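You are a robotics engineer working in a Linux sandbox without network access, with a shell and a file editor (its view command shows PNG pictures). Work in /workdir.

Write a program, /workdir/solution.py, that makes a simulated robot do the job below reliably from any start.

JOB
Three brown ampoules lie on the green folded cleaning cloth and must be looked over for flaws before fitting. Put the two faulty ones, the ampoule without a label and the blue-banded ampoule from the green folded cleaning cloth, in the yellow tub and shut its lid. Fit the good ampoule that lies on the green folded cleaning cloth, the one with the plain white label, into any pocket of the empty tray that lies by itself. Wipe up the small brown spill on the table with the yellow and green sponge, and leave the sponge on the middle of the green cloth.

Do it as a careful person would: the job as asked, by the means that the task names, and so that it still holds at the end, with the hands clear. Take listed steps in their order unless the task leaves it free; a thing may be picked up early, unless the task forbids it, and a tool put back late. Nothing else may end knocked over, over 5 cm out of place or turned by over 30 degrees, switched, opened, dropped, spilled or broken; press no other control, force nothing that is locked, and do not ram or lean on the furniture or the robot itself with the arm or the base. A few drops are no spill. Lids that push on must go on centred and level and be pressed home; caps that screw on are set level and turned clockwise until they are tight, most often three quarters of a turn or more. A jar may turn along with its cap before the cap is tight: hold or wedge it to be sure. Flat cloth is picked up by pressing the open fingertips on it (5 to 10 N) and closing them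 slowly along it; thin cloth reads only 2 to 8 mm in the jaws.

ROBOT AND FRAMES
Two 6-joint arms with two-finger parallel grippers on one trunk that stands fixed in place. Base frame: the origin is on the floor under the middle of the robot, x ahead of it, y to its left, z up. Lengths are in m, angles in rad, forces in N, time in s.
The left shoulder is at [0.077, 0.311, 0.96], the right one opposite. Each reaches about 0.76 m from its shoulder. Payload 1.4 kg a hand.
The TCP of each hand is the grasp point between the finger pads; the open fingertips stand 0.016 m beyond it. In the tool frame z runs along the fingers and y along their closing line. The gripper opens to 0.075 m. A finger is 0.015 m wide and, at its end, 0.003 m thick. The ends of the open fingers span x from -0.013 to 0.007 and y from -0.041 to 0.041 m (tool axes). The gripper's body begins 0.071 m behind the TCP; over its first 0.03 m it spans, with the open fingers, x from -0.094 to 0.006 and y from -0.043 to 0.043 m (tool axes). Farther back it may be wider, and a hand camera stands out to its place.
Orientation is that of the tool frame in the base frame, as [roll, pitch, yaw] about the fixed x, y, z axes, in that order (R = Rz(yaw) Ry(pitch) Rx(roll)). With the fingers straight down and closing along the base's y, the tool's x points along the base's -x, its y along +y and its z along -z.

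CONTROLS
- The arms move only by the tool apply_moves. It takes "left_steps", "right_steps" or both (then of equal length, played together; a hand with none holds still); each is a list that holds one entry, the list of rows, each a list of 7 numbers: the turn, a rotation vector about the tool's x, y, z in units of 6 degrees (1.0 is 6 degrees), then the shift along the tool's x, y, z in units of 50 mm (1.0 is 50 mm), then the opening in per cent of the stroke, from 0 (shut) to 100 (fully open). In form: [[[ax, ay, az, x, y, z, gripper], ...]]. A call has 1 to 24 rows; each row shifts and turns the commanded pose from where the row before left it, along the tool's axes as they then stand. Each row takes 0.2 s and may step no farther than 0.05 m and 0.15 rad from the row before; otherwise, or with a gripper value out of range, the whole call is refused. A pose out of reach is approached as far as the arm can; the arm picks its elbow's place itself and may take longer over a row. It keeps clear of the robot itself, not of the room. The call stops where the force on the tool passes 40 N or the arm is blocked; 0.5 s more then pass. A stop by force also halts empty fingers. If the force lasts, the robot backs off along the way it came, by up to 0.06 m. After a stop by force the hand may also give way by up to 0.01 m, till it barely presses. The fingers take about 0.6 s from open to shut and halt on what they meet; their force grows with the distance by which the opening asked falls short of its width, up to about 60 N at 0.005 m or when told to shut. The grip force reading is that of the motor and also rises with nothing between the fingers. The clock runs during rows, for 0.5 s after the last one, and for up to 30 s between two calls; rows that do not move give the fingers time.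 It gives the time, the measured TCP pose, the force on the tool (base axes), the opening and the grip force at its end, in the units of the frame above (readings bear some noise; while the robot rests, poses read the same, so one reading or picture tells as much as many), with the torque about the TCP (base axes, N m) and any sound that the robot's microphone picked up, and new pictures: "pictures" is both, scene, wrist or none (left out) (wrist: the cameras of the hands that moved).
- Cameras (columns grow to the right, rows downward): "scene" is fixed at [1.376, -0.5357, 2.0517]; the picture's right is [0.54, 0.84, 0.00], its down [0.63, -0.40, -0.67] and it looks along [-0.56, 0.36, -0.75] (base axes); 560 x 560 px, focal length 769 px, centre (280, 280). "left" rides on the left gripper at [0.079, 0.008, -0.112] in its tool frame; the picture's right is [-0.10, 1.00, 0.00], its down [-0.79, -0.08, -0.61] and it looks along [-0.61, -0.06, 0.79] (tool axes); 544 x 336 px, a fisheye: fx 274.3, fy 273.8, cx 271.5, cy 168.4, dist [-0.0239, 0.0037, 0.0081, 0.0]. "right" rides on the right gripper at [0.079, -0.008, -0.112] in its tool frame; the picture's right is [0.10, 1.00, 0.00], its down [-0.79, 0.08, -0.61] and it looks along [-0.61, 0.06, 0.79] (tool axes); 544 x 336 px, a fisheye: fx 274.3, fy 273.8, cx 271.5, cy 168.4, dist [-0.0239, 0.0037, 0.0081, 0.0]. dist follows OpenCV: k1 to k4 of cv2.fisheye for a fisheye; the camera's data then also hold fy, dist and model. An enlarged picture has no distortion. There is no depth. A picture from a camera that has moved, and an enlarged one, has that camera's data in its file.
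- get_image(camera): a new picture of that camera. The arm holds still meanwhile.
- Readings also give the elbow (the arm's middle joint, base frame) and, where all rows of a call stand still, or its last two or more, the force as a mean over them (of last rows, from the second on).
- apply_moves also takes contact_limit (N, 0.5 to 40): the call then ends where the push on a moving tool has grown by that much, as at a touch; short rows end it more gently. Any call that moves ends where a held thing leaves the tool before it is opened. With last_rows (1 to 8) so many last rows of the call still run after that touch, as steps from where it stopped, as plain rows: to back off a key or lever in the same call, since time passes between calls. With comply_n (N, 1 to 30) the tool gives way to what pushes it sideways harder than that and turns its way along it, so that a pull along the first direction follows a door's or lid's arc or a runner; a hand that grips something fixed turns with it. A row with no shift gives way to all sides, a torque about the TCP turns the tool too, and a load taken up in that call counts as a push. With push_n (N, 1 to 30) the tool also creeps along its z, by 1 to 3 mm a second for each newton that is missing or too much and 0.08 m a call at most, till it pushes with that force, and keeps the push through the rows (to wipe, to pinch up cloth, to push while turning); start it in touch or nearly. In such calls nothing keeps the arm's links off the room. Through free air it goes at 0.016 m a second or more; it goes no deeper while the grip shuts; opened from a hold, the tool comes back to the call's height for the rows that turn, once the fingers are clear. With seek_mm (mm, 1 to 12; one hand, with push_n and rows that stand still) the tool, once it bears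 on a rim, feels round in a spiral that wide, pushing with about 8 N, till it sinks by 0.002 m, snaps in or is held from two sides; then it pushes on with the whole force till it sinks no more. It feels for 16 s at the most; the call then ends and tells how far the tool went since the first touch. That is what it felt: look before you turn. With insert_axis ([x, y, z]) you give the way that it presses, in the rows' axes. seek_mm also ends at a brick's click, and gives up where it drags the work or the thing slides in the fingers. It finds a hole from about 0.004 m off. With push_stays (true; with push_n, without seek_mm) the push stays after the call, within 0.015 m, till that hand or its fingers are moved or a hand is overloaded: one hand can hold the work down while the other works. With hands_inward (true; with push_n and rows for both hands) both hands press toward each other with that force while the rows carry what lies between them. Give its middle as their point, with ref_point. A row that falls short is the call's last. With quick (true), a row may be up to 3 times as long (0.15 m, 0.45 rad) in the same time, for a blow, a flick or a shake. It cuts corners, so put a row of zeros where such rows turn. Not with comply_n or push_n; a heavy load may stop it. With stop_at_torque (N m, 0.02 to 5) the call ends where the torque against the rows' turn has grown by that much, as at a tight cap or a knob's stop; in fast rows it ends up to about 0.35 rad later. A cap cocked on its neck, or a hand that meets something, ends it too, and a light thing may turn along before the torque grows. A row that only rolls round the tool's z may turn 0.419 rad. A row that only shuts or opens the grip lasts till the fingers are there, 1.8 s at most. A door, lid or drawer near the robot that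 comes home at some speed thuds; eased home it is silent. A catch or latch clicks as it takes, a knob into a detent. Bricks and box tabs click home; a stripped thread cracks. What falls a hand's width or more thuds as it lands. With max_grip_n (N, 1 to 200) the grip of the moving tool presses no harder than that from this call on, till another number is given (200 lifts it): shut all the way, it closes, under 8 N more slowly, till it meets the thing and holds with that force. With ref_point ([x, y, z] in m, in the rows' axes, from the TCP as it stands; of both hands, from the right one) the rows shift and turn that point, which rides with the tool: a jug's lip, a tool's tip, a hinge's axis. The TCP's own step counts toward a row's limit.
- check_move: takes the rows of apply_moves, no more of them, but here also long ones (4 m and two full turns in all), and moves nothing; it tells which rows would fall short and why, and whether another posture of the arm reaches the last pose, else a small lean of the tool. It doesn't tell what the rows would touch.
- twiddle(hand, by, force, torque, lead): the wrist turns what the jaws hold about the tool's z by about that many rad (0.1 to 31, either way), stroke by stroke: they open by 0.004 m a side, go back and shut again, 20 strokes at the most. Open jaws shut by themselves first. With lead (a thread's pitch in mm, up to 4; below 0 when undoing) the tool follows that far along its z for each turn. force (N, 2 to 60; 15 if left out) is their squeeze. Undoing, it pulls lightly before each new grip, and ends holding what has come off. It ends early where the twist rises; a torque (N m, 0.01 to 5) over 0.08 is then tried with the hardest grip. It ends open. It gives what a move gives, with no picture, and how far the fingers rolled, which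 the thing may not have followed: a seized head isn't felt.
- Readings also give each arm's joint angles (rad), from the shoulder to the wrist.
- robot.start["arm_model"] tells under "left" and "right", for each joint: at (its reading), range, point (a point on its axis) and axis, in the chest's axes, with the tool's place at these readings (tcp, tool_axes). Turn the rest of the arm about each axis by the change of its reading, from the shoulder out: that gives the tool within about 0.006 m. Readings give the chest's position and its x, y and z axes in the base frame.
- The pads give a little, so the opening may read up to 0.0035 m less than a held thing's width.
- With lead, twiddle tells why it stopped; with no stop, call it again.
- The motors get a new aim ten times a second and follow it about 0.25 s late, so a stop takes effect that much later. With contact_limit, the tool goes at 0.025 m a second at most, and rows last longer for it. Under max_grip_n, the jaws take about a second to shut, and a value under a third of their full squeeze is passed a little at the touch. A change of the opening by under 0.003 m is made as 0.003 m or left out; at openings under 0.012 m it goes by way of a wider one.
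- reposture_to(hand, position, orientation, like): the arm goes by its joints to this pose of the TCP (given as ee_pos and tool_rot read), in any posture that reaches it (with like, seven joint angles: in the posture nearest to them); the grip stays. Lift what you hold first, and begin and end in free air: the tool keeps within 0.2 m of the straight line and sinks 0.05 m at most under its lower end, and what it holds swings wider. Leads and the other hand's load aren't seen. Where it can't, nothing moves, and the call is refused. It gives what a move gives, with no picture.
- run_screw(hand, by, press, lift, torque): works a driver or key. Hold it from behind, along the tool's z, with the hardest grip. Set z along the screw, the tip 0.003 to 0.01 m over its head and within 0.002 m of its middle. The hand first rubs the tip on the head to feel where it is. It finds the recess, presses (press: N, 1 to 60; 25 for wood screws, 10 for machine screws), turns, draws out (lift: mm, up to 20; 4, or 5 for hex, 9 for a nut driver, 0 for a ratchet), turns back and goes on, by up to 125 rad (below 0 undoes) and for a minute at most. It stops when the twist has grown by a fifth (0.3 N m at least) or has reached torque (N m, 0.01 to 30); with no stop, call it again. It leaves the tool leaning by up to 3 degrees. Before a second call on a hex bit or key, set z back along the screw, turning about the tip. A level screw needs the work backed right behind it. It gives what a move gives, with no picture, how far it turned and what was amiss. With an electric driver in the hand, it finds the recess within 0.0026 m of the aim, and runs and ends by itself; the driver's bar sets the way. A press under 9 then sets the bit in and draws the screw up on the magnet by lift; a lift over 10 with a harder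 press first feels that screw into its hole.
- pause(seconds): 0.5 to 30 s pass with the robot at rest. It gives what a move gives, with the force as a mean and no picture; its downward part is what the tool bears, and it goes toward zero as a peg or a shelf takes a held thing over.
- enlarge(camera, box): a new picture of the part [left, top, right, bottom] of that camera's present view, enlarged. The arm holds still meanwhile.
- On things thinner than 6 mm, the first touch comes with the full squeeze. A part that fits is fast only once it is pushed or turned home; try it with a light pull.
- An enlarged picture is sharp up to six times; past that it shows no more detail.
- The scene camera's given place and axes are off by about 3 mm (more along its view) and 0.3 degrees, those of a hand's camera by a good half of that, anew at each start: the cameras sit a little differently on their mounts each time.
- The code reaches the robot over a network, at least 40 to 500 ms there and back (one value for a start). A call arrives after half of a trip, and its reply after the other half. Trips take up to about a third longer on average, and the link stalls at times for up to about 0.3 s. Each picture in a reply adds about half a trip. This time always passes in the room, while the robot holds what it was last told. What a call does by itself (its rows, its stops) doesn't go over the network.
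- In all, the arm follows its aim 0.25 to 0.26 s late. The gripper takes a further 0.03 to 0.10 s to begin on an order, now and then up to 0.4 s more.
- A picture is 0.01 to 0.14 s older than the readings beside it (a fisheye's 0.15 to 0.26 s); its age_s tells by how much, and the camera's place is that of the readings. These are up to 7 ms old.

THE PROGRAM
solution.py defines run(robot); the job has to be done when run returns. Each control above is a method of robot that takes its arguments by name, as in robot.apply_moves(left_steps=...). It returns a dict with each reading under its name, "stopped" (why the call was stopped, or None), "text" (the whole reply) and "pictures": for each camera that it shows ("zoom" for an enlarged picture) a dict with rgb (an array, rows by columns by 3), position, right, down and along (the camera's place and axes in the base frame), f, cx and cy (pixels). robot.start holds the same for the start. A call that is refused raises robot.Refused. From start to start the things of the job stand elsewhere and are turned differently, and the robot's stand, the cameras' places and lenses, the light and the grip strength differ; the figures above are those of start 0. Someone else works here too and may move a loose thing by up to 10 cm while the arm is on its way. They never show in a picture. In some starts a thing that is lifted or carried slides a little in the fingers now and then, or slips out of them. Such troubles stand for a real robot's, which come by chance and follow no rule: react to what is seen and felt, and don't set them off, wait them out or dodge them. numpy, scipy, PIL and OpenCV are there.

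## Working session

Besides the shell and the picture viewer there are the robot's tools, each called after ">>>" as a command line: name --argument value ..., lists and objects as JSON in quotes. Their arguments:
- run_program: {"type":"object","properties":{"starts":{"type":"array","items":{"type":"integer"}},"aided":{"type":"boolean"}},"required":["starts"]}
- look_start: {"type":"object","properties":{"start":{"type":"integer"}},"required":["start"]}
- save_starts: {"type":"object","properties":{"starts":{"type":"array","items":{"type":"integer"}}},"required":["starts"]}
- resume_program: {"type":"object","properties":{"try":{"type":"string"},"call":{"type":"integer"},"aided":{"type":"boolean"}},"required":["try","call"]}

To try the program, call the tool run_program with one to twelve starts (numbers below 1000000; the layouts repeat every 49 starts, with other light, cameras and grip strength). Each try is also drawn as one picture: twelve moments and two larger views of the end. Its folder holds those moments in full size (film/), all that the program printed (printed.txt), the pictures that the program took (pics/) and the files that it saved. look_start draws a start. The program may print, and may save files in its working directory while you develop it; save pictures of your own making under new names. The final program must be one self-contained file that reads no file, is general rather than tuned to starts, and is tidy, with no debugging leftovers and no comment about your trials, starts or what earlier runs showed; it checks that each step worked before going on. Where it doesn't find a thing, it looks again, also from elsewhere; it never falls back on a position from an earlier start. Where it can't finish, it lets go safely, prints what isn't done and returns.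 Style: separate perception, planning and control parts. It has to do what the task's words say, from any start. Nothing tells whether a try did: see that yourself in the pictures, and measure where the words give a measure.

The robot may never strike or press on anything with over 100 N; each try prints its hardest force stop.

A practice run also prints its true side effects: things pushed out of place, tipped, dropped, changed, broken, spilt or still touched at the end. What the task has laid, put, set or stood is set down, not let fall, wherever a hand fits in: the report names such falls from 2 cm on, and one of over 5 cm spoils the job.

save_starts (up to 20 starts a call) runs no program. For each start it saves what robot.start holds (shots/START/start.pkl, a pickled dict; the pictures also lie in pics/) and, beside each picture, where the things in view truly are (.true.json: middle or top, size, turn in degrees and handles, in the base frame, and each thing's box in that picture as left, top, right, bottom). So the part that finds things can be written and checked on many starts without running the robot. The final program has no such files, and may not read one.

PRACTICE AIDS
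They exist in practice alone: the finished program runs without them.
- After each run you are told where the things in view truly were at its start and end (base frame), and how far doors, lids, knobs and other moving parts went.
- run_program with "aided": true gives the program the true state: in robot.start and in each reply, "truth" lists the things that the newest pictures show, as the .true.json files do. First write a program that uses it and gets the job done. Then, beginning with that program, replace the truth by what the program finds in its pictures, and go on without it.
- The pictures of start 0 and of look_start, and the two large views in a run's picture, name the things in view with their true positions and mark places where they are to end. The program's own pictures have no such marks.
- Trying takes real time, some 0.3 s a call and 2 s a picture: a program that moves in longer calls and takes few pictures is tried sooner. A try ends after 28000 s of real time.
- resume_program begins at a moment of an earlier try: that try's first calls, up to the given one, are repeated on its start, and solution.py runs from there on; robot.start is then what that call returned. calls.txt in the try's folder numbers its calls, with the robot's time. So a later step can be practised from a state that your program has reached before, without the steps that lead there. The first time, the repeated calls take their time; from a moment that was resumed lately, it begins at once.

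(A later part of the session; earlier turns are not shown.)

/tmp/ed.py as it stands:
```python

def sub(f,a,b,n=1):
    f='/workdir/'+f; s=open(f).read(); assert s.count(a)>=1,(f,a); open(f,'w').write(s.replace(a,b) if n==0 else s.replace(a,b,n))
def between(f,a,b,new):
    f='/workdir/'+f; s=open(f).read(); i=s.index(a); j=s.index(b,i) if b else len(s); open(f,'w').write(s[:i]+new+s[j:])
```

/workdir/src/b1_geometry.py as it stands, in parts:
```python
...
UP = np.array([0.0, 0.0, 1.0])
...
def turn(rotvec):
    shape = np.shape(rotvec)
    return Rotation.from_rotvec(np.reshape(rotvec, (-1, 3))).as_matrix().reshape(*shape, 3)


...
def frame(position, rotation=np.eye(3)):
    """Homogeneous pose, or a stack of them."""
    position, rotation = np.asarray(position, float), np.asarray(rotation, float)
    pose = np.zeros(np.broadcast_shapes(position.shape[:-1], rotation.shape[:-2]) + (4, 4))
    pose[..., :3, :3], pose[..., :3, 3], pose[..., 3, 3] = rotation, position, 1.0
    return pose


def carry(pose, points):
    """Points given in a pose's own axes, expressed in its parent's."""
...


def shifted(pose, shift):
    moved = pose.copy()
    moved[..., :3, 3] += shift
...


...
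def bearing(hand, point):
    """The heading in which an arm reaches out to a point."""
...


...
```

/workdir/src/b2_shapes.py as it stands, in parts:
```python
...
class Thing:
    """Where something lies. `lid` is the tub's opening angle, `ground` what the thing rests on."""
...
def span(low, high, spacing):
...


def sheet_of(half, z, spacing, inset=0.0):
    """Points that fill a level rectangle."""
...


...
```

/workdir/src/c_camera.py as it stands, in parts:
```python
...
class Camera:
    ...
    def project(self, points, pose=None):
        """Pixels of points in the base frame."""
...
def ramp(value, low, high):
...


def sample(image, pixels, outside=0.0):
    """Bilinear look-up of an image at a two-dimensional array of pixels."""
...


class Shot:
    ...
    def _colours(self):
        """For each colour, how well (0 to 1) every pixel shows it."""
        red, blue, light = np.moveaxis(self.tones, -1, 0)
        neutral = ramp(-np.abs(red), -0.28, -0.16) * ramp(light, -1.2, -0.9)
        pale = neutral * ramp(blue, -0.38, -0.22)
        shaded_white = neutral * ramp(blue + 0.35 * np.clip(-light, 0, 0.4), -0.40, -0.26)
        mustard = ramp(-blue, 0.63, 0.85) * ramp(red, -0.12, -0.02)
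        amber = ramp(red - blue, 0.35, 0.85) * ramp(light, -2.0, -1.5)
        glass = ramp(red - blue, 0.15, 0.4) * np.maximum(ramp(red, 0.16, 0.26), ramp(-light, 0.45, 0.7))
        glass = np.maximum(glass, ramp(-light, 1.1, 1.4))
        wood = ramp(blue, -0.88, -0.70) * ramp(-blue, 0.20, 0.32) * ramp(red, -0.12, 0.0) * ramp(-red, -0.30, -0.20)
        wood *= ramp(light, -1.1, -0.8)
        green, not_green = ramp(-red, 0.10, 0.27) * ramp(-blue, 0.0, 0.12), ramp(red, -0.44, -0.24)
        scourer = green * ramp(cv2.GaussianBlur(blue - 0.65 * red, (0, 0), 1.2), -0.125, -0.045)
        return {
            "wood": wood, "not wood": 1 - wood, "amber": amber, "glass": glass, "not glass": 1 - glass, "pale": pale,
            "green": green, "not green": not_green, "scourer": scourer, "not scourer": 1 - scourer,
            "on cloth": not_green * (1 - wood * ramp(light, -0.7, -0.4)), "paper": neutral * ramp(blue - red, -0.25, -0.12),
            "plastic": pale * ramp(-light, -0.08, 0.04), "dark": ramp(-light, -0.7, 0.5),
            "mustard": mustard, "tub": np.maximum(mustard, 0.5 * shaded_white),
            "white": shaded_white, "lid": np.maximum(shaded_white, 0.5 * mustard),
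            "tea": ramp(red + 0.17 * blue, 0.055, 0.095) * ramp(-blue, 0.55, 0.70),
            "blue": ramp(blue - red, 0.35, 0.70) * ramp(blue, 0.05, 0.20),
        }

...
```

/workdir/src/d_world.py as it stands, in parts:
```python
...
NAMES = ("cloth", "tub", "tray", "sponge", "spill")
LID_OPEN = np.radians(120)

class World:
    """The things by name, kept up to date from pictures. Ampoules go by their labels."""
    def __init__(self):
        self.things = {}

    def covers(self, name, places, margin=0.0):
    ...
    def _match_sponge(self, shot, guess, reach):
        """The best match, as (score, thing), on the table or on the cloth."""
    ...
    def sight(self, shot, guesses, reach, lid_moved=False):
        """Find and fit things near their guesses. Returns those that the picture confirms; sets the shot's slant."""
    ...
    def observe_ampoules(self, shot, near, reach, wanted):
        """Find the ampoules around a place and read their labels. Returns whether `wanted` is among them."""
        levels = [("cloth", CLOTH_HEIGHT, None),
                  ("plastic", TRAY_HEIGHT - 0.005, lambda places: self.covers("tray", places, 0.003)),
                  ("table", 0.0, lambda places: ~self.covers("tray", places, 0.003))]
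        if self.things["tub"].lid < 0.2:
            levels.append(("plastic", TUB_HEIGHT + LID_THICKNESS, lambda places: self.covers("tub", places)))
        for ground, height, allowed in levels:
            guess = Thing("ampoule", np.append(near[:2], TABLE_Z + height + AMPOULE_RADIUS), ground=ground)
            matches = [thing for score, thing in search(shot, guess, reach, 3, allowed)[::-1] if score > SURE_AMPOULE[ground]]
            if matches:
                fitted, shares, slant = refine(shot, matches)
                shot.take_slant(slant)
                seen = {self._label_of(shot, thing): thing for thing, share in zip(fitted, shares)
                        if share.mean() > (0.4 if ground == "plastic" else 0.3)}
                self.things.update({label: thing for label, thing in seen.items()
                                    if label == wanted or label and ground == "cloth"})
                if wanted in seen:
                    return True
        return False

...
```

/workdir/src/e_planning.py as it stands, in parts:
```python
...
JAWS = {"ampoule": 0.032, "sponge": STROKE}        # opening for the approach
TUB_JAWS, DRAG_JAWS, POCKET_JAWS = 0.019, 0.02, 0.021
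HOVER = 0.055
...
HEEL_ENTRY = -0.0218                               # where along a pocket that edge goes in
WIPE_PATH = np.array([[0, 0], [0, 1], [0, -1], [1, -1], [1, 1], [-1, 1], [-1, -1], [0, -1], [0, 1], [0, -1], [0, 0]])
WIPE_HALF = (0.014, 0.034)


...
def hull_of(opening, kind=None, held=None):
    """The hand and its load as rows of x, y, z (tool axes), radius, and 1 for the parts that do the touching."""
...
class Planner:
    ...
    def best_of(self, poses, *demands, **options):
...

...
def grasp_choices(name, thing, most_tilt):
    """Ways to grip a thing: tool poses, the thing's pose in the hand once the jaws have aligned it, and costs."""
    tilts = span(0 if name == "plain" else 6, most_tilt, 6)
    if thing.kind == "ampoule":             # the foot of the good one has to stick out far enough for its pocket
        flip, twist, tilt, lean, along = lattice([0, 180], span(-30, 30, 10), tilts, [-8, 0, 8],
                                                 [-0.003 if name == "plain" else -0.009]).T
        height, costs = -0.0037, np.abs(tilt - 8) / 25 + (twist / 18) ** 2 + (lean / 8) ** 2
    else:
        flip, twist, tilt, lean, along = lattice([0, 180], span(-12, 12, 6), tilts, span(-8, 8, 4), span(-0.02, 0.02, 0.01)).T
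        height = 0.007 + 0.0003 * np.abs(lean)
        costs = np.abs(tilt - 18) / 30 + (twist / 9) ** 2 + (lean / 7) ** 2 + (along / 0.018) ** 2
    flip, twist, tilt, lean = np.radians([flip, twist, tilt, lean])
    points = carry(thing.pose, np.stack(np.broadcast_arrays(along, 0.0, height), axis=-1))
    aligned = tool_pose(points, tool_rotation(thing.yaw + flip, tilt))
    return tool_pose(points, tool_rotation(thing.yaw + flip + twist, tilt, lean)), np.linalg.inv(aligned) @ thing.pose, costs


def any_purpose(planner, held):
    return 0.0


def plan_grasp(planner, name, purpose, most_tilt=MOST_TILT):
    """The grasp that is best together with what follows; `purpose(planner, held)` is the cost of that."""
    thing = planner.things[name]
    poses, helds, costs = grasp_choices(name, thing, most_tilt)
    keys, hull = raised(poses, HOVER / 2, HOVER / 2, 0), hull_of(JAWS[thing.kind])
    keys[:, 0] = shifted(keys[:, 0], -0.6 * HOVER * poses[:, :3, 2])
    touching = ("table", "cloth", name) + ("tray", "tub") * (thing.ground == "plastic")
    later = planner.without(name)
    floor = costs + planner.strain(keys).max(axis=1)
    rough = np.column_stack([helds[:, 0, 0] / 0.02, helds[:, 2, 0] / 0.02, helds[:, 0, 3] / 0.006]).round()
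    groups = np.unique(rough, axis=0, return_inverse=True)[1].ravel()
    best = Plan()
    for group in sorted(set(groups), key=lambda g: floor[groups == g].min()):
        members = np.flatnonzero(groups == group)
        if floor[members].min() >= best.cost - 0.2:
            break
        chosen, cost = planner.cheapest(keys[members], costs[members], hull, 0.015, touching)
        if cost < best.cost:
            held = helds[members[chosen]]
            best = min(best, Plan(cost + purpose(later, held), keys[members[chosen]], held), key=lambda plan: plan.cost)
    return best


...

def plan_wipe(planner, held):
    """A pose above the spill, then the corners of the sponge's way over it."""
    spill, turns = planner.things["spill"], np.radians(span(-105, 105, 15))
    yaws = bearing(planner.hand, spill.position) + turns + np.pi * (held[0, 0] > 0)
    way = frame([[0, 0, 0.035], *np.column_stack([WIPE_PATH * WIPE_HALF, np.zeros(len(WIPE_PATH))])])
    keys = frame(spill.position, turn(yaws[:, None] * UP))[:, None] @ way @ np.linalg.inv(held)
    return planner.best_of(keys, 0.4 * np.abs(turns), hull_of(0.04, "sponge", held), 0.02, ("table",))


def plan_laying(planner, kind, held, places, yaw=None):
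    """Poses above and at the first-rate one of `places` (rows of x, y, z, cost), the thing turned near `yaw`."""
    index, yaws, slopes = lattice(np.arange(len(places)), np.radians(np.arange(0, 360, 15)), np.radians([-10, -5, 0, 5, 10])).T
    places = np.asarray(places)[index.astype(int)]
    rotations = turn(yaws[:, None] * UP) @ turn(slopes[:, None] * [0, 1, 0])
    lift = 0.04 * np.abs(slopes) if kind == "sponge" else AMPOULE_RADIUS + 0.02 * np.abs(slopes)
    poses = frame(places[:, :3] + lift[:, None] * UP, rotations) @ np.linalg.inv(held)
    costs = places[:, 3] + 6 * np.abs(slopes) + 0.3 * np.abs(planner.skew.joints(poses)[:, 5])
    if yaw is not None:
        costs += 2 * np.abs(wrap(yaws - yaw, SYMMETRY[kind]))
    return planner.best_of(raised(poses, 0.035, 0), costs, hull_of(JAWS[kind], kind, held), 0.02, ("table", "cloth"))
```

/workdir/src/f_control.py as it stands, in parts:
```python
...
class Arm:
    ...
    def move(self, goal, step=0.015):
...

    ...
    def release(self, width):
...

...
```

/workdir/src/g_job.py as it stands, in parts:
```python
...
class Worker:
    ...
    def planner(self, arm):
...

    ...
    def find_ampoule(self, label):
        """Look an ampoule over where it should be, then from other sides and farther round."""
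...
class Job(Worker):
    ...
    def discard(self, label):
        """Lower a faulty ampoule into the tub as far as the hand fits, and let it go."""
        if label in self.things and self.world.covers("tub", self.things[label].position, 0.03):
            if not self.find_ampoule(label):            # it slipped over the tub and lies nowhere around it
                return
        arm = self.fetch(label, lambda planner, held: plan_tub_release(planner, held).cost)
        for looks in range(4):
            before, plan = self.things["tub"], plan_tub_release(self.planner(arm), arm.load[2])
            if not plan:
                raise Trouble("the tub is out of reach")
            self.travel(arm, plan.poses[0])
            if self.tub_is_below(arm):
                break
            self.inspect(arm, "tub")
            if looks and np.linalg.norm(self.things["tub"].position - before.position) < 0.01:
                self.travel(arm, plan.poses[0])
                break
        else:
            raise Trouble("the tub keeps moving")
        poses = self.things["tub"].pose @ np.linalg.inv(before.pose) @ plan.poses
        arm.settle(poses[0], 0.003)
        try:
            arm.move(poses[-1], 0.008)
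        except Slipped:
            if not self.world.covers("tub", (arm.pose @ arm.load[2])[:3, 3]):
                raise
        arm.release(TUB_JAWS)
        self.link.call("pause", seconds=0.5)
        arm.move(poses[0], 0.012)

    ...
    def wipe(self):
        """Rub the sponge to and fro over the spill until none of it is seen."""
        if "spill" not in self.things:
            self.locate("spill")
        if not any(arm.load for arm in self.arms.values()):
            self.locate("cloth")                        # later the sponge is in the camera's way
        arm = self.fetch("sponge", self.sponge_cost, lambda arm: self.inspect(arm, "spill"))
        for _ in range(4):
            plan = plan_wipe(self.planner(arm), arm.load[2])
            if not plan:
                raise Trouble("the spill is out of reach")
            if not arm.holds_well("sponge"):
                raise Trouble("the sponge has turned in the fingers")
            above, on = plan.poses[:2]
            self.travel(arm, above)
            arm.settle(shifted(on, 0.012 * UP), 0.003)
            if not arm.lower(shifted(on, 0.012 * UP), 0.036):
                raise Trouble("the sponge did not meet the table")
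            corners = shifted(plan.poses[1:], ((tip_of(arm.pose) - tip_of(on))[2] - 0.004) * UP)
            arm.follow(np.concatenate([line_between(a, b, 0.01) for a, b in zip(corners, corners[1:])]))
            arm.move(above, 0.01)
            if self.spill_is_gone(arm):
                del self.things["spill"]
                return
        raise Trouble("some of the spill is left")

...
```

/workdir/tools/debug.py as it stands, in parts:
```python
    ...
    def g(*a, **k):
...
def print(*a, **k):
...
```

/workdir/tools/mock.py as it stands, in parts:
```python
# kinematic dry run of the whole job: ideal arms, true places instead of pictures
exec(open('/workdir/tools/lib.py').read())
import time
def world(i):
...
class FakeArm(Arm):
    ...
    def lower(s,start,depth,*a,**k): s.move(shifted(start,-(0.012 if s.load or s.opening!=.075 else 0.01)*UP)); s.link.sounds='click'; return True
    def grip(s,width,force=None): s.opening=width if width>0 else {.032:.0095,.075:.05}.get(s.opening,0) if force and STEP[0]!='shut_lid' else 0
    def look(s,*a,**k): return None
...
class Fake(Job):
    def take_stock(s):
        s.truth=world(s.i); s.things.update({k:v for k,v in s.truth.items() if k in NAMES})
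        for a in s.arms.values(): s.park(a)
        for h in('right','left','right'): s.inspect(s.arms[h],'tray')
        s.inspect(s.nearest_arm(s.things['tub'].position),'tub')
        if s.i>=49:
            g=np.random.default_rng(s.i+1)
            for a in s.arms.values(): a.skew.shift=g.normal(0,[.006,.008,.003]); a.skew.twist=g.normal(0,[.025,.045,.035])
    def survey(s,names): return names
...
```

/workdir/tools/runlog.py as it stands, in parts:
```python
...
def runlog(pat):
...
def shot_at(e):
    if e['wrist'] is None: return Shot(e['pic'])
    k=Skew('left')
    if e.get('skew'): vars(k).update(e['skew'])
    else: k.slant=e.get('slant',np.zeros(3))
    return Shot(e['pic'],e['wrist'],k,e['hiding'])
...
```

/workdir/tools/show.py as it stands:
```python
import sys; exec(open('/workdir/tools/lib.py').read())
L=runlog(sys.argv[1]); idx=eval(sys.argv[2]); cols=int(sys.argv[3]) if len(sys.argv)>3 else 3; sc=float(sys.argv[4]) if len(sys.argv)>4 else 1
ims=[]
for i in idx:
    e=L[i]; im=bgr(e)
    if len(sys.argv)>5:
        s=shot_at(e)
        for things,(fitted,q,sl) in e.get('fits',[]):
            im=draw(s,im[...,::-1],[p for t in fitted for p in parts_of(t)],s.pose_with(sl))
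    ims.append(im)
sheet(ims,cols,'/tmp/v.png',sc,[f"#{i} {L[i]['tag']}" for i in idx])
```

View /tmp/v1.png

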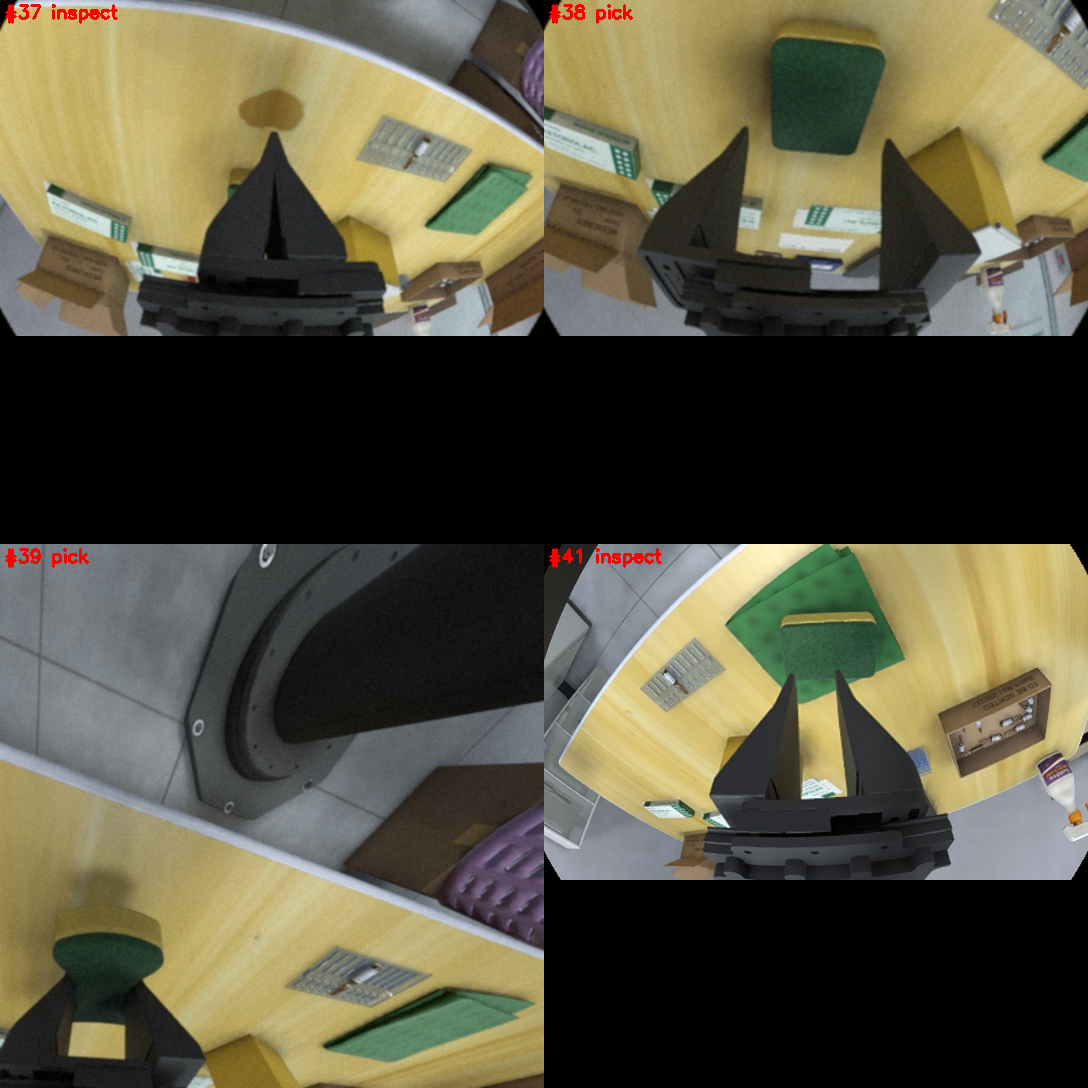

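View /tmp/v.png

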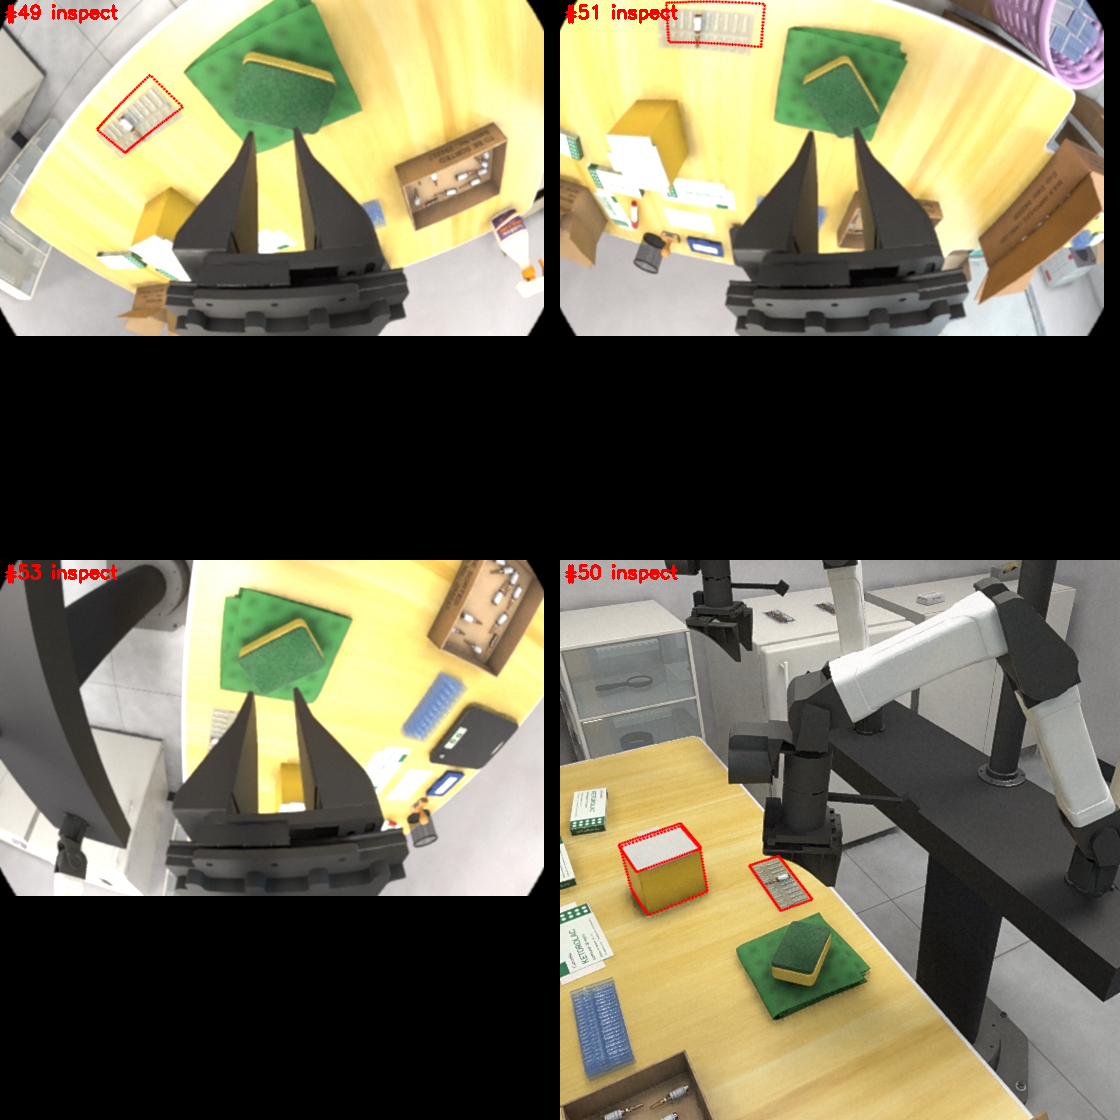

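```bash
cd /workdir && cat > /tmp/sc.py <<'E'
exec(open('/workdir/tools/lib.py').read())
import os,re
C=[]
for f in sorted(glob.glob('/workdir/runs/*/log.pkl')):
    r=f.split('/')[-2]
    if int(r[:3])<18: continue
    txt=open(f'/workdir/runs/{r}/debug.txt').read()
    if '> rest_sponge' not in txt: continue
    tail=txt[txt.index('> rest_sponge'):]
    if '> lay ' not in tail or r=='027_start188': continue
    tail=tail[tail.index('> lay '):]
    idx=sorted({int(x) for x in re.findall(r'sight #(\d+)',tail)})[:5]
    L=runlog(r)
    for i in idx:
        e=L[i]; u=[u for u in e.get('uses',[]) if u[0]=='sight' and 'sponge' in u[1][1]]
        if u and u[0][1][1]['sponge'].ground=='cloth': C.append((r,i,{k:v for k,v in e.items() if k not in('uses','fits')},[(x.kind,x.position,x.yaw,x.lid,x.ground) for x in (u[0][1][0]['cloth'],u[0][1][1]['sponge'])]))
pickle.dump(C,open('/tmp/sccases.pkl','wb')); print(len(C))
E
python3 /tmp/sc.py; cat > /tmp/sc2.py <<'E'
exec(open('/workdir/tools/lib.py').read())
for r,i,e,(c,sp) in pickle.load(open('/tmp/sccases.pkl','rb')):
    c,sp=Thing(*c),Thing(*sp); s=shot_at(e); w=World(); w.things['cloth']=c
    sc,m=w._match_sponge(s,sp,0.12); f=w.sight(s,{'sponge':sp},0.12).get('sponge')
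    red,blue,light=np.moveaxis(s.tones,-1,0); g=(s.colours['green']*s.clear)>0.9
    pts=s.camera.project(carry(sp.pose,sheet_of((0.02,0.012),0.032,0.002))); top=sample(s.tones,pts[None])[0]
    print(r,i,'S' if e['wrist'] is None else ' ',f'{sc:.2f}',f and ((f.position-sp.position)*1000).round(), 'green',np.median(s.tones[g],0).round(2),'top',np.median(top,0).round(2), 'idx %.3f %.3f'%(np.median((blue-.65*red)[g]),np.median(top[:,1]-.65*top[:,0])))
E
python3 /tmp/sc2.py
```

```text
59
018_start62 31   0.47 None green [-0.52 -0.52 -0.65] top [-0.45 -0.36 -0.79] idx -0.170 -0.067
018_start62 32   0.28 None green [-0.53 -0.54 -0.63] top [-0.46 -0.55 -0.6 ] idx -0.182 -0.191
018_start62 33 S 0.57 None green [-0.53 -0.51 -0.7 ] top [-0.41 -0.5  -0.43] idx -0.160 -0.247
018_start62 34   0.51 None green [-0.5  -0.51 -0.65] top [-0.43 -0.35 -0.7 ] idx -0.172 -0.075
018_start62 35   0.53 None green [-0.45 -0.49 -0.62] top [-0.3  -0.27 -0.81] idx -0.180 -0.074
018_start72 29   0.28 None green [-0.49 -0.51 -0.63] top [-0.34 -0.31 -0.82] idx -0.185 -0.095
019_start111 37   0.69 [2. 3. 0.] green [-0.53 -0.49 -0.73] top [-0.46 -0.35 -0.86] idx -0.138 -0.052
019_start117 62   0.68 [ 8. 11.  0.] green [-0.53 -0.51 -0.62] top [-0.49 -0.37 -0.87] idx -0.157 -0.060
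019_start117 63   0.66 [-4.  0.  0.] green [-0.54 -0.51 -0.54] top [-0.47 -0.37 -0.83] idx -0.155 -0.061
019_start117 64   0.98 [-1. -5.  0.] green [-0.52 -0.47 -0.68] top [-0.44 -0.3  -1.  ] idx -0.121 -0.016
019_start117 66   0.81 [ 7. -8.  0.] green [-0.53 -0.51 -0.79] top [-0.49 -0.37 -1.01] idx -0.157 -0.058
020_start166 146   0.92 [1. 5. 0.] green [-0.53 -0.49 -0.69] top [-0.52 -0.38 -0.99] idx -0.145 -0.045
020_start166 147   0.92 [-9.  3.  0.] green [-0.53 -0.49 -0.67] top [-0.53 -0.38 -1.02] idx -0.146 -0.044
020_start55 50   0.72 [2. 2. 0.] green [-0.53 -0.5  -0.73] top [-0.48 -0.35 -0.88] idx -0.135 -0.054
020_start58 77   0.63 None green [-0.52 -0.51 -0.74] top [-0.47 -0.37 -0.89] idx -0.159 -0.069
020_start91 40   0.77 [3. 2. 0.] green [-0.55 -0.49 -0.58] top [-0.5  -0.37 -0.75] idx -0.129 -0.042
020_start91 41   0.71 [1. 3. 0.] green [-0.55 -0.5  -0.57] top [-0.5  -0.37 -0.79] idx -0.133 -0.047
020_start91 42   0.96 [-8. -0.  0.] green [-0.53 -0.45 -0.71] top [-0.44 -0.31 -0.99] idx -0.104 -0.023
020_start91 44   0.92 [ 15. -11.   0.] green [-0.56 -0.5  -0.74] top [-0.5  -0.37 -1.04] idx -0.136 -0.050
020_start98 35   0.80 [-33.  -6.   0.] green [-0.51 -0.4  -0.68] top [-0.4  -0.32 -0.79] idx -0.080 -0.056
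020_start98 36   0.73 [-12. -25.   0.] green [-0.49 -0.38 -0.64] top [-0.47 -0.35 -0.75] idx -0.070 -0.046
020_start98 37   0.88 [-3. -4.  0.] green [-0.45 -0.35 -0.9 ] top [-0.44 -0.32 -1.02] idx -0.061 -0.037
020_start98 38   0.84 [ -4. -25.   0.] green [-0.45 -0.34 -0.83] top [-0.43 -0.31 -1.01] idx -0.059 -0.030
020_start98 39   0.70 [  2. -57.   0.] green [-0.5  -0.45 -0.59] top [-0.53 -0.51 -0.71] idx -0.118 -0.133
022_start166 52   0.78 [-5.  2.  0.] green [-0.53 -0.5  -0.67] top [-0.51 -0.39 -0.79] idx -0.145 -0.055
022_start55 40   0.68 [-6.  7.  0.] green [-0.52 -0.5  -0.64] top [-0.5  -0.39 -0.73] idx -0.148 -0.066
022_start91 48   0.82 [ 0. -5.  0.] green [-0.54 -0.49 -0.62] top [-0.52 -0.39 -0.71] idx -0.138 -0.052
022_start93 37   0.80 [11. -7.  0.] green [-0.54 -0.5  -0.6 ] top [-0.49 -0.37 -0.69] idx -0.139 -0.053
022_start98 42   0.83 [-0. -0.  0.] green [-0.54 -0.5  -0.6 ] top [-0.51 -0.38 -0.72] idx -0.138 -0.050
023_start157 53   0.65 None green [-0.55 -0.51 -0.55] top [ 0.04 -0.57 -0.37] idx -0.142 -0.606
023_start157 54 S 0.19 None green [-0.53 -0.54 -0.63] top [-0.46 -0.45 -0.71] idx -0.177 -0.176
023_start157 55   0.49 None green [-0.52 -0.51 -0.61] top [-0.38 -0.39 -0.7 ] idx -0.157 -0.147
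023_start157 56 S 0.21 None green [-0.53 -0.54 -0.64] top [-0.46 -0.46 -0.72] idx -0.179 -0.176
023_start157 57   0.64 None green [-0.55 -0.51 -0.46] top [ 0.08 -0.68 -0.26] idx -0.137 -0.728
023_start158 41   0.56 None green [-0.52 -0.51 -0.63] top [-0.5  -0.4  -0.74] idx -0.166 -0.076
023_start158 42 S 0.29 None green [-0.51 -0.52 -0.62] top [-0.46 -0.4  -0.7 ] idx -0.177 -0.100
023_start158 43   0.33 None green [-0.52 -0.53 -0.66] top [-0.5  -0.42 -0.77] idx -0.186 -0.095
023_start158 44 S 0.30 None green [-0.51 -0.52 -0.64] top [-0.46 -0.4  -0.74] idx -0.177 -0.103
023_start158 45   0.73 [ 3. 10.  0.] green [-0.52 -0.5  -0.56] top [-0.5  -0.39 -0.62] idx -0.150 -0.069
023_start165 36   0.79 [-3. -0.  0.] green [-0.53 -0.49 -0.58] top [-0.5  -0.38 -0.72] idx -0.141 -0.054
023_start172 46   0.64 None green [-0.53 -0.51 -0.64] top [-0.5  -0.39 -0.74] idx -0.151 -0.068
023_start172 47 S 0.25 None green [-0.5  -0.5  -0.63] top [-0.46 -0.4  -0.74] idx -0.168 -0.104
023_start172 48   0.62 None green [-0.52 -0.5  -0.73] top [-0.5  -0.39 -0.84] idx -0.154 -0.066
023_start172 49 S 0.36 None green [-0.5  -0.5  -0.66] top [-0.47 -0.4  -0.8 ] idx -0.164 -0.095
023_start172 50   0.75 [16. -6.  0.] green [-0.53 -0.5  -0.54] top [-0.49 -0.37 -0.62] idx -0.141 -0.057
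023_start181 273   0.86 [  1. -13.   0.] green [-0.55 -0.48 -0.6 ] top [-0.51 -0.37 -0.75] idx -0.117 -0.035
023_start188 82   0.73 [  0. -28.   0.] green [-0.56 -0.51 -0.55] top [-0.44 -0.36 -0.6 ] idx -0.134 -0.062
023_start188 83   0.79 [-8.  7.  0.] green [-0.55 -0.51 -0.65] top [-0.49 -0.37 -0.68] idx -0.137 -0.054
023_start188 84   0.96 [-9.  6.  0.] green [-0.51 -0.42 -0.7 ] top [-0.43 -0.31 -0.92] idx -0.102 -0.030
023_start188 86   0.94 [-7. -9.  0.] green [-0.55 -0.49 -0.65] top [-0.51 -0.37 -0.8 ] idx -0.127 -0.041
027_start157 60   0.71 [-3. -8.  0.] green [-0.54 -0.5  -0.57] top [-0.5  -0.38 -0.69] idx -0.143 -0.059
027_start181 41   0.87 [  3. -13.   0.] green [-0.54 -0.47 -0.56] top [-0.51 -0.37 -0.75] idx -0.118 -0.034
027_start205 154   0.86 [ 3. 10.  0.] green [-0.54 -0.49 -0.6 ] top [-0.53 -0.38 -0.69] idx -0.133 -0.044
027_start218 152   0.82 [  6. -15.   0.] green [-0.53 -0.49 -0.56] top [-0.51 -0.38 -0.74] idx -0.144 -0.054
027_start234 49   0.26 None green [-0.37 -0.54 -0.54] top [-0.34 -0.43 -0.62] idx -0.287 -0.206
027_start234 50 S 0.58 None green [-0.5  -0.49 -0.59] top [-0.42 -0.35 -0.64] idx -0.154 -0.075
027_start234 51   0.29 None green [-0.38 -0.56 -0.62] top [-0.33 -0.43 -0.72] idx -0.302 -0.213
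027_start234 52 S 0.54 None green [-0.49 -0.49 -0.64] top [-0.41 -0.35 -0.71] idx -0.157 -0.077
027_start234 53   0.34 None green [-0.37 -0.57 -0.45] top [-0.3  -0.44 -0.52] idx -0.318 -0.243
```

```bash
cd /workdir && cat > /tmp/e2.py <<'E'
exec(open('/tmp/ed.py').read())
sub('src/c_camera.py','''        scourer = green * ramp(cv2.GaussianBlur(blue - 0.65 * red, (0, 0), 1.2), -0.125, -0.045)
''','''        grey = cv2.GaussianBlur(blue - 0.65 * red, (0, 0), 1.2)        # the scourer is greyer than the cloth
        scourer = green * ramp(grey - np.percentile(np.append(grey[green * self.clear > 0.9], 0), PCT), LO, HI)
''')
E
python3 /tmp/e2.py; cat > /tmp/sc3.py <<'E'
exec(open('/workdir/tools/lib.py').read())
C=pickle.load(open('/tmp/sccases.pkl','rb'))
for PCT,LO,HI in ((20,.03,.1),(20,.04,.09),(10,.045,.105),(30,.025,.08)):
  out=[]
  for r,i,e,(c,sp) in C:
    c,sp=Thing(*c),Thing(*sp); s=shot_at(e); w=World(); w.things['cloth']=c
    sc,m=w._match_sponge(s,sp,0.12); f=w.sight(s,{'sponge':sp},0.12).get('sponge')
    out.append((r[1:3]+'_'+r[9:],i,'S' if e['wrist'] is None else '',round(float(sc),2),f and int(np.linalg.norm(f.position-sp.position)*1000)))
  print(PCT,LO,HI,'median',np.median([o[3] for o in out]),[o for o in out if o[4] is None or o[4]>20 or o[3]<.75])
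E
python3 /tmp/sc3.py
```

```text
20 0.03 0.1 median 0.87 [('18_62', 31, '', 0.6, None), ('18_62', 32, '', 0.41, None), ('18_62', 33, 'S', 0.95, 62), ('18_72', 29, '', 0.63, None), ('19_111', 37, '', 0.71, 3), ('20_58', 77, '', 0.86, 28), ('20_91', 40, '', 0.74, 3), ('20_91', 41, '', 0.71, 2), ('20_98', 35, '', 0.72, 33), ('20_98', 36, '', 0.66, 27), ('20_98', 38, '', 0.81, 25), ('20_98', 39, '', 0.64, None), ('23_157', 53, '', 0.74, 31), ('23_157', 54, 'S', 0.87, 32), ('23_157', 55, '', 0.83, 30), ('23_157', 56, 'S', 0.9, 31), ('23_157', 57, '', 0.66, None), ('23_188', 82, '', 0.74, 27)]
20 0.04 0.09 median 0.92 [('18_62', 31, '', 0.6, None), ('18_62', 32, '', 0.42, None), ('18_62', 33, 'S', 0.98, 62), ('18_72', 29, '', 0.64, None), ('19_111', 37, '', 0.74, 3), ('20_58', 77, '', 0.87, 28), ('20_91', 41, '', 0.74, 2), ('20_98', 35, '', 0.81, 33), ('20_98', 36, '', 0.74, 27), ('20_98', 38, '', 0.9, 26), ('20_98', 39, '', 0.71, 57), ('23_157', 53, '', 0.78, 31), ('23_157', 54, 'S', 0.94, 32), ('23_157', 55, '', 0.88, 30), ('23_157', 56, 'S', 0.95, 30), ('23_157', 57, '', 0.67, None), ('23_188', 82, '', 0.79, 27)]
10 0.045 0.105 median 0.87 [('18_62', 31, '', 0.59, None), ('18_62', 32, '', 0.4, None), ('18_62', 33, 'S', 0.72, None), ('18_72', 29, '', 0.65, None), ('19_111', 37, '', 0.74, 3), ('20_58', 77, '', 0.87, 28), ('20_91', 41, '', 0.74, 2), ('20_98', 35, '', 0.8, 33), ('20_98', 36, '', 0.77, 27), ('20_98', 38, '', 0.9, 25), ('20_98', 39, '', 0.72, 57), ('23_157', 53, '', 0.81, 33), ('23_157', 54, 'S', 0.89, 32), ('23_157', 55, '', 0.83, 30), ('23_157', 56, 'S', 0.88, 32), ('23_157', 57, '', 0.66, None), ('23_188', 82, '', 0.82, 27), ('27_234', 50, 'S', 0.74, 9), ('27_234', 52, 'S', 0.74, 9)]
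30 0.025 0.08 median 0.92 [('18_62', 31, '', 0.6, None), ('18_62', 32, '', 0.41, None), ('18_62', 33, 'S', 0.98, 62), ('18_72', 29, '', 0.65, None), ('19_111', 37, '', 0.74, 3), ('20_58', 77, '', 0.87, 28), ('20_98', 35, '', 0.85, 33), ('20_98', 36, '', 0.76, 27), ('20_98', 38, '', 0.89, 26), ('20_98', 39, '', 0.74, 57), ('23_157', 53, '', 0.8, 31), ('23_157', 54, 'S', 0.94, 32), ('23_157', 55, '', 0.88, 30), ('23_157', 56, 'S', 0.96, 31), ('23_157', 57, '', 0.67, None), ('23_188', 82, '', 0.81, 27)]
```

```bash
cd /workdir && cat > /tmp/e3.py <<'E'
exec(open('/tmp/ed.py').read())
sub('src/c_camera.py','''        scourer = green * ramp(grey - np.percentile(np.append(grey[green * self.clear > 0.9], 0), PCT), LO, HI)''','''        scourer = green * ramp(grey - np.percentile(np.append(grey[green * self.clear > 0.9], 0), 20), 0.04, 0.09)''')
E
python3 /tmp/e3.py; python3 - <<'E'
import json,numpy as np
rows=[]
for i in range(49):
    T=[]
    for c in ('scene','left','right'): T+=json.load(open(f'/workdir/shots/{i}/pics/000_{c}.true.json'))['things']
    if i==0: print(sorted({t['name'] for t in T}))
    tr=[t for t in T if t['name']=='empty ampoule tray']
    sp=[t for t in T if 'spill' in t['name']]
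    if not tr: continue
    p=np.array((tr[0].get('centre') or tr[0]['top'])[:2])+[0,-.17]
    d=[]
    for t in T:
        if t['name'] in('sponge','empty ampoule tray') or 'spill' in t['name']: continue
        c=t.get('centre') or t.get('top')
        if c is None or not 0.7<c[2]<0.9: continue
        r=np.max(t.get('size',[0,0])[:2])/2 if 'size' in t else 0
        d.append((round(float(np.linalg.norm(np.array(c[:2])-p)-r),3),t['name'][:18],(np.array(c[:2])-p).round(2).tolist()))
    rows.append((sorted(d)[0],i,p.round(2).tolist()))
for r in sorted(rows)[:14]: print(r)
E
```

```text
['ampoule', 'blue-banded ampoule', 'empty ampoule tray', 'folded cleaning cloth', 'long carton flap', 'reject tub lid', 'sponge', 'unlabelled ampoule', 'yellow reject tub']
((0.054, 'reject tub lid', [0.05, 0.01]), 30, [0.34, -0.2])
((0.086, 'yellow reject tub', [0.1, 0.1]), 1, [0.39, -0.2])
((0.108, 'yellow reject tub', [0.1, 0.13]), 27, [0.34, -0.15])
((0.11, 'reject tub lid', [0.09, 0.06]), 29, [0.34, -0.2])
((0.117, 'yellow reject tub', [0.11, 0.14]), 5, [0.39, -0.2])
((0.124, 'yellow reject tub', [0.16, 0.08]), 14, [0.34, -0.25])
((0.127, 'yellow reject tub', [0.13, 0.13]), 0, [0.44, -0.2])
((0.128, 'yellow reject tub', [0.15, 0.11]), 22, [0.39, -0.25])
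((0.135, 'reject tub lid', [0.11, 0.08]), 7, [0.44, -0.2])
((0.135, 'yellow reject tub', [0.15, 0.12]), 15, [0.39, -0.2])
((0.136, 'yellow reject tub', [0.14, 0.13]), 2, [0.39, -0.2])
((0.137, 'reject tub lid', [0.12, 0.07]), 40, [0.39, -0.15])
((0.139, 'yellow reject tub', [0.1, 0.16]), 4, [0.34, -0.15])
((0.142, 'yellow reject tub', [0.18, 0.09]), 38, [0.39, -0.25])
```

```bash
cd /workdir && cat > /tmp/e4.py <<'E'
exec(open('/tmp/ed.py').read())
f='src/e_planning.py'
sub(f,'''WIPE_PATH = np.array([[0, 0], [0, 1], [0, -1], [1, -1], [1, 1], [-1, 1], [-1, -1], [0, -1], [0, 1], [0, -1], [0, 0]])
WIPE_HALF = (0.014, 0.034)
''','''WIPE_PATH = np.array([[0, 1.8], [0, -1], [1, -1], [1, 1], [-1, 1], [-1, -1], [0, -1], [0, 1], [0, -1], [0, 1],
                      [0, 0]]) * [0.014, 0.034]    # about the spill's middle; it starts on dry wood
''')
between(f,'def plan_wipe','def plan_laying','''def plan_wipe(planner, held):
    """A pose above the start of the sponge's way over the spill, then the corners of that way."""
    spill, turns = planner.things["spill"], np.radians(span(-105, 105, 15))
    yaws = bearing(planner.hand, spill.position) + turns + np.pi * (held[0, 0] > 0)
    way = np.array([[*WIPE_PATH[0], 0.035], *np.pad(WIPE_PATH, ((0, 0), (0, 1)))])
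    middles = frame(spill.position, turn(yaws[:, None] * UP))[:, None]
    keys = np.concatenate([middles @ frame(way * [1, side, 1]) for side in (1, -1)]) @ np.linalg.inv(held)
    return planner.best_of(keys, np.tile(0.4 * np.abs(turns), 2), hull_of(0.04, "sponge", held), 0.02, ("table",))


''')
sub(f,'TUB_JAWS, DRAG_JAWS, POCKET_JAWS = 0.019, 0.02, 0.021','TUB_JAWS, DRAG_JAWS, NARROW_JAWS = 0.019, 0.02, 0.021')
sub('src/g_job.py','POCKET_JAWS','NARROW_JAWS',0)
sub(f,'''def any_purpose(''','''def jaws_for(things, name):
    """The opening in which to approach a thing: narrow for an ampoule on the tray or next to another one."""
    thing = things[name]
    crowded = any(np.linalg.norm(things[label].position - thing.position) < 0.04 for label in things.keys() & LABELS - {name})
    return NARROW_JAWS if name in LABELS and (crowded or thing.ground == "plastic") else JAWS[thing.kind]


def any_purpose(''')
sub(f,'''hull_of(JAWS[thing.kind])
''','''hull_of(jaws_for(planner.things, name))
''')
sub(f,'''touching = ("table", "cloth", name) +''','''touching = ("table", "cloth", name, *LABELS) +''')
sub(f,'''np.abs(tilt - 8) / 25 + (twist / 18) ** 2 + (lean / 8) ** 2
''','''np.abs(tilt - 8) / 25 + (twist / 18) ** 2 + (lean / 8) ** 2
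        costs += (np.maximum(tilt - 18, 0) / 12) ** 2                  # the camera's view of it gets too flat
''')
sub('src/g_job.py','''        jaws = NARROW_JAWS if ground == "plastic" else JAWS[kind]
''','''        jaws = jaws_for(self.things, name)
''')
sub('src/d_world.py','''LID_OPEN =''','''LABELS = {"bare", "blue", "plain"}
LID_OPEN =''')
sub('src/d_world.py','''        self.things = {}
''','''        self.things, self.put_away = {}, set()
''')
sub('src/d_world.py','if label == wanted or label and ground == "cloth"})','if label == wanted or label in LABELS - self.put_away and ground == "cloth"})')
sub('src/g_job.py','''            if not self.find_ampoule(label):            # it slipped over the tub and lies nowhere around it
                return
''','''            if not self.find_ampoule(label):            # it slipped over the tub and lies nowhere around it
                self.world.put_away.add(label)
                return
''')
sub('src/g_job.py','''        arm.release(TUB_JAWS)
''','''        arm.release(TUB_JAWS)
        self.world.put_away.add(label)
''')
sub('src/g_job.py','''            arm.move(above, 0.01)
''','''            arm.move(shifted(corners[-1], 0.04 * UP), 0.01)
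''')
sub('tools/mock.py','a.skew.shift=g.normal(0,[.006,.008,.003]); a.skew.twist=g.normal(0,[.025,.045,.035])','p=g.normal(0,.045); a.skew.offsets=g.normal(0,[.02,.005,.008,.01,.022,.03])+p*np.array([0,.35,-.5,1.1,0,0])')
sub('tools/mock.py','{.032:.0095,.075:.05}','{.032:.0095,.021:.0095,.075:.05}')
E
python3 /tmp/e4.py; (python3 tools/mock.py "range(49,74)" > /tmp/m1.txt 2>&1 & python3 tools/mock.py "range(74,98)" > /tmp/m2.txt 2>&1; wait); cat /tmp/m1.txt /tmp/m2.txt
```

```text
49 (0) baL6 blL6 lR1 lR1 plL6 spR31 6s
50 (1) baL6 blL6 lL3 lR1 plL6 spR30 5s
51 (2) baL6 blL6 lL1 lR1 plL6 spR30 5s
52 (3) baL6 blL6 lR1 lR1 plL6 spR18 LIMIT right -0.05 clear_hands 5s
53 (4) baL6 blL6 lL2 lR1 plL6 spR36 5s
54 (5) baL6 blL6 lR1 lR1 plL12 spR36 5s
55 (6) baL6 baR12 blR31 lL1 lR1 plL6 spR30 8s
56 (7) baL6 blL6 lR1 lR1 plL6 spR36 5s
57 (8) baL6 blL6 lR1 lR1 plL6 spR30 6s
58 (9) baL6 blL6 lR3 lR2 plL0 spR30 5s
59 (10) baR31 blR24 lL1 lR1 plL6 spR24 7s
60 (11) baL6 blL6 lR2 lR2 plL6 spR36 8s
61 (12) baL6 blL6 lL1 lL1 plL6 spR36 LIMIT right -0.06 rest_sponge 6s
62 (13) baL6 blL6 lL4 lR2 plL0 spR24 5s
63 (14) baL6 blL6 lR1 lR1 plL6 spR24 6s
64 (15) baL6 blL6 lL1 lR1 plL6 spR30 4s
65 (16) baL6 blL6 lR2 lR1 plL0 spR36 5s
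66 (17) baL6 blL6 lL2 lL2 plL6 spR24 4s
67 (18) baL6 blL6 lR1 lR1 plL6 spR37 6s
68 (19) baL6 baR24 blL6 blR24 lL1 lR1 plL6 spR36 9s
69 (20) baL6 blL6 lR1 lR2 plL6 spR36 4s
70 (21) baL6 blL6 lR1 lR1 plL6 spR36 4s
71 (22) baL6 blL6 lR3 lR1 plL6 spR24 4s
72 (23) baL6 blL6 lL3 lR2 plL6 spR24 3s
73 (24) baL6 blL6 lR2 lR2 plL6 spR30 3s
74 (25) baL6 blL6 lR1 lR1 plL6 spR36 5s
75 (26) baL6 blL6 lR3 lR2 plL6 spR36 5s
76 (27) baL6 blL6 lL1 lL1 plL6 spR36 6s
77 (28) baL12 blL12 lR1 lR1 plL6 spR30 6s
78 (29) baL6 blL6 lL1 lR1 plL0 spR24 5s
79 (30) baL6 blL6 lL1 lR1 plL0 spR24 7s
80 (31) baL6 blL6 lR3 lR2 plL6 spR30 5s
81 (32) baL6 blL6 lL3 lR1 plL6 spR36 6s
82 (33) baL6 blR18 lL1 lR1 plL0 spR18 LIMIT left -0.04 discard 5s
83 (34) baL6 blR18 lR1 lR1 plL6 spR18 LIMIT left -0.05 discard 8s
84 (35) baL6 blL6 lL1 lR1 plL6 spR30 5s
85 (36) baL6 blL6 lR1 lR2 plL6 spR36 LIMIT left -0.05 clear_hands 6s
86 (37) baL6 blL6 lR1 lR1 plL6 spR36 6s
87 (38) baL6 blR24 lR1 lR1 plL6 spR18 8s
88 (39) baL6 blL6 lR1 lR1 plL6 spR24 6s
89 (40) baL6 blL6 lL1 lR1 plL6 spR36 6s
90 (41) baL6 baR12 blR31 lL1 lR1 plL6 spR30 8s
91 (42) baL6 baR18 blR31 lL1 lR1 plL12 spR30 LIMIT left -0.08 discard 6s
92 (43) baL6 blL6 lR1 lR1 plL6 spR30 4s
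93 (44) baL6 blL6 lL1 lL1 plL6 DRAG spR36 7s
94 (45) baL6 blL6 lL1 lR1 plL6 spR18 5s
95 (46) baL6 blL6 lL1 lR1 plL0 spR24 5s
96 (47) baL6 blL6 lL3 lR2 plL0 spR36 LIMIT right -0.03 rest_sponge 4s
97 (48) baL6 blL6 lR1 lR1 plL6 spR36 4s
```

```bash
cd /workdir && cat tools/runlog.py | head -0; sed -i 's/    if e.get(.skew.): vars(k).update(e\[.skew.\])/    if e.get("skew") and "twist" in e["skew"]:\n        o=e["skew"]; sw=turn(bearing(o["hand"],e["wrist"][:3,3])*UP); k=Skew(o["hand"]); k.learn(e["wrist"],frame(e["wrist"][:3,3]+sw@o["shift"],turn(sw@o["twist"])@e["wrist"][:3,:3])); k.slant,k.learnt=o["slant"],o["learnt"]\n    elif e.get("skew"): vars(k).update(e["skew"])/' tools/runlog.py && sed -i "s/    k=Skew('left')/    k=Skew('left' if (np.linalg.inv(e['wrist'])@Camera(e['pic']).pose)[1,3]>0 else 'right')/" tools/runlog.py && python3 /tmp/tub.py "023_start188" -v | tail -22; python3 tools/show.py 023_start188 "[50,51]" 2 1 1
```

```text
023_start188 51  WRONG 0 lid122 (array([ 0.057, -0.   ]), np.float64(-1.3))
Counter({(False, 'ok'): 1, (False, 'WRONG'): 1})
```

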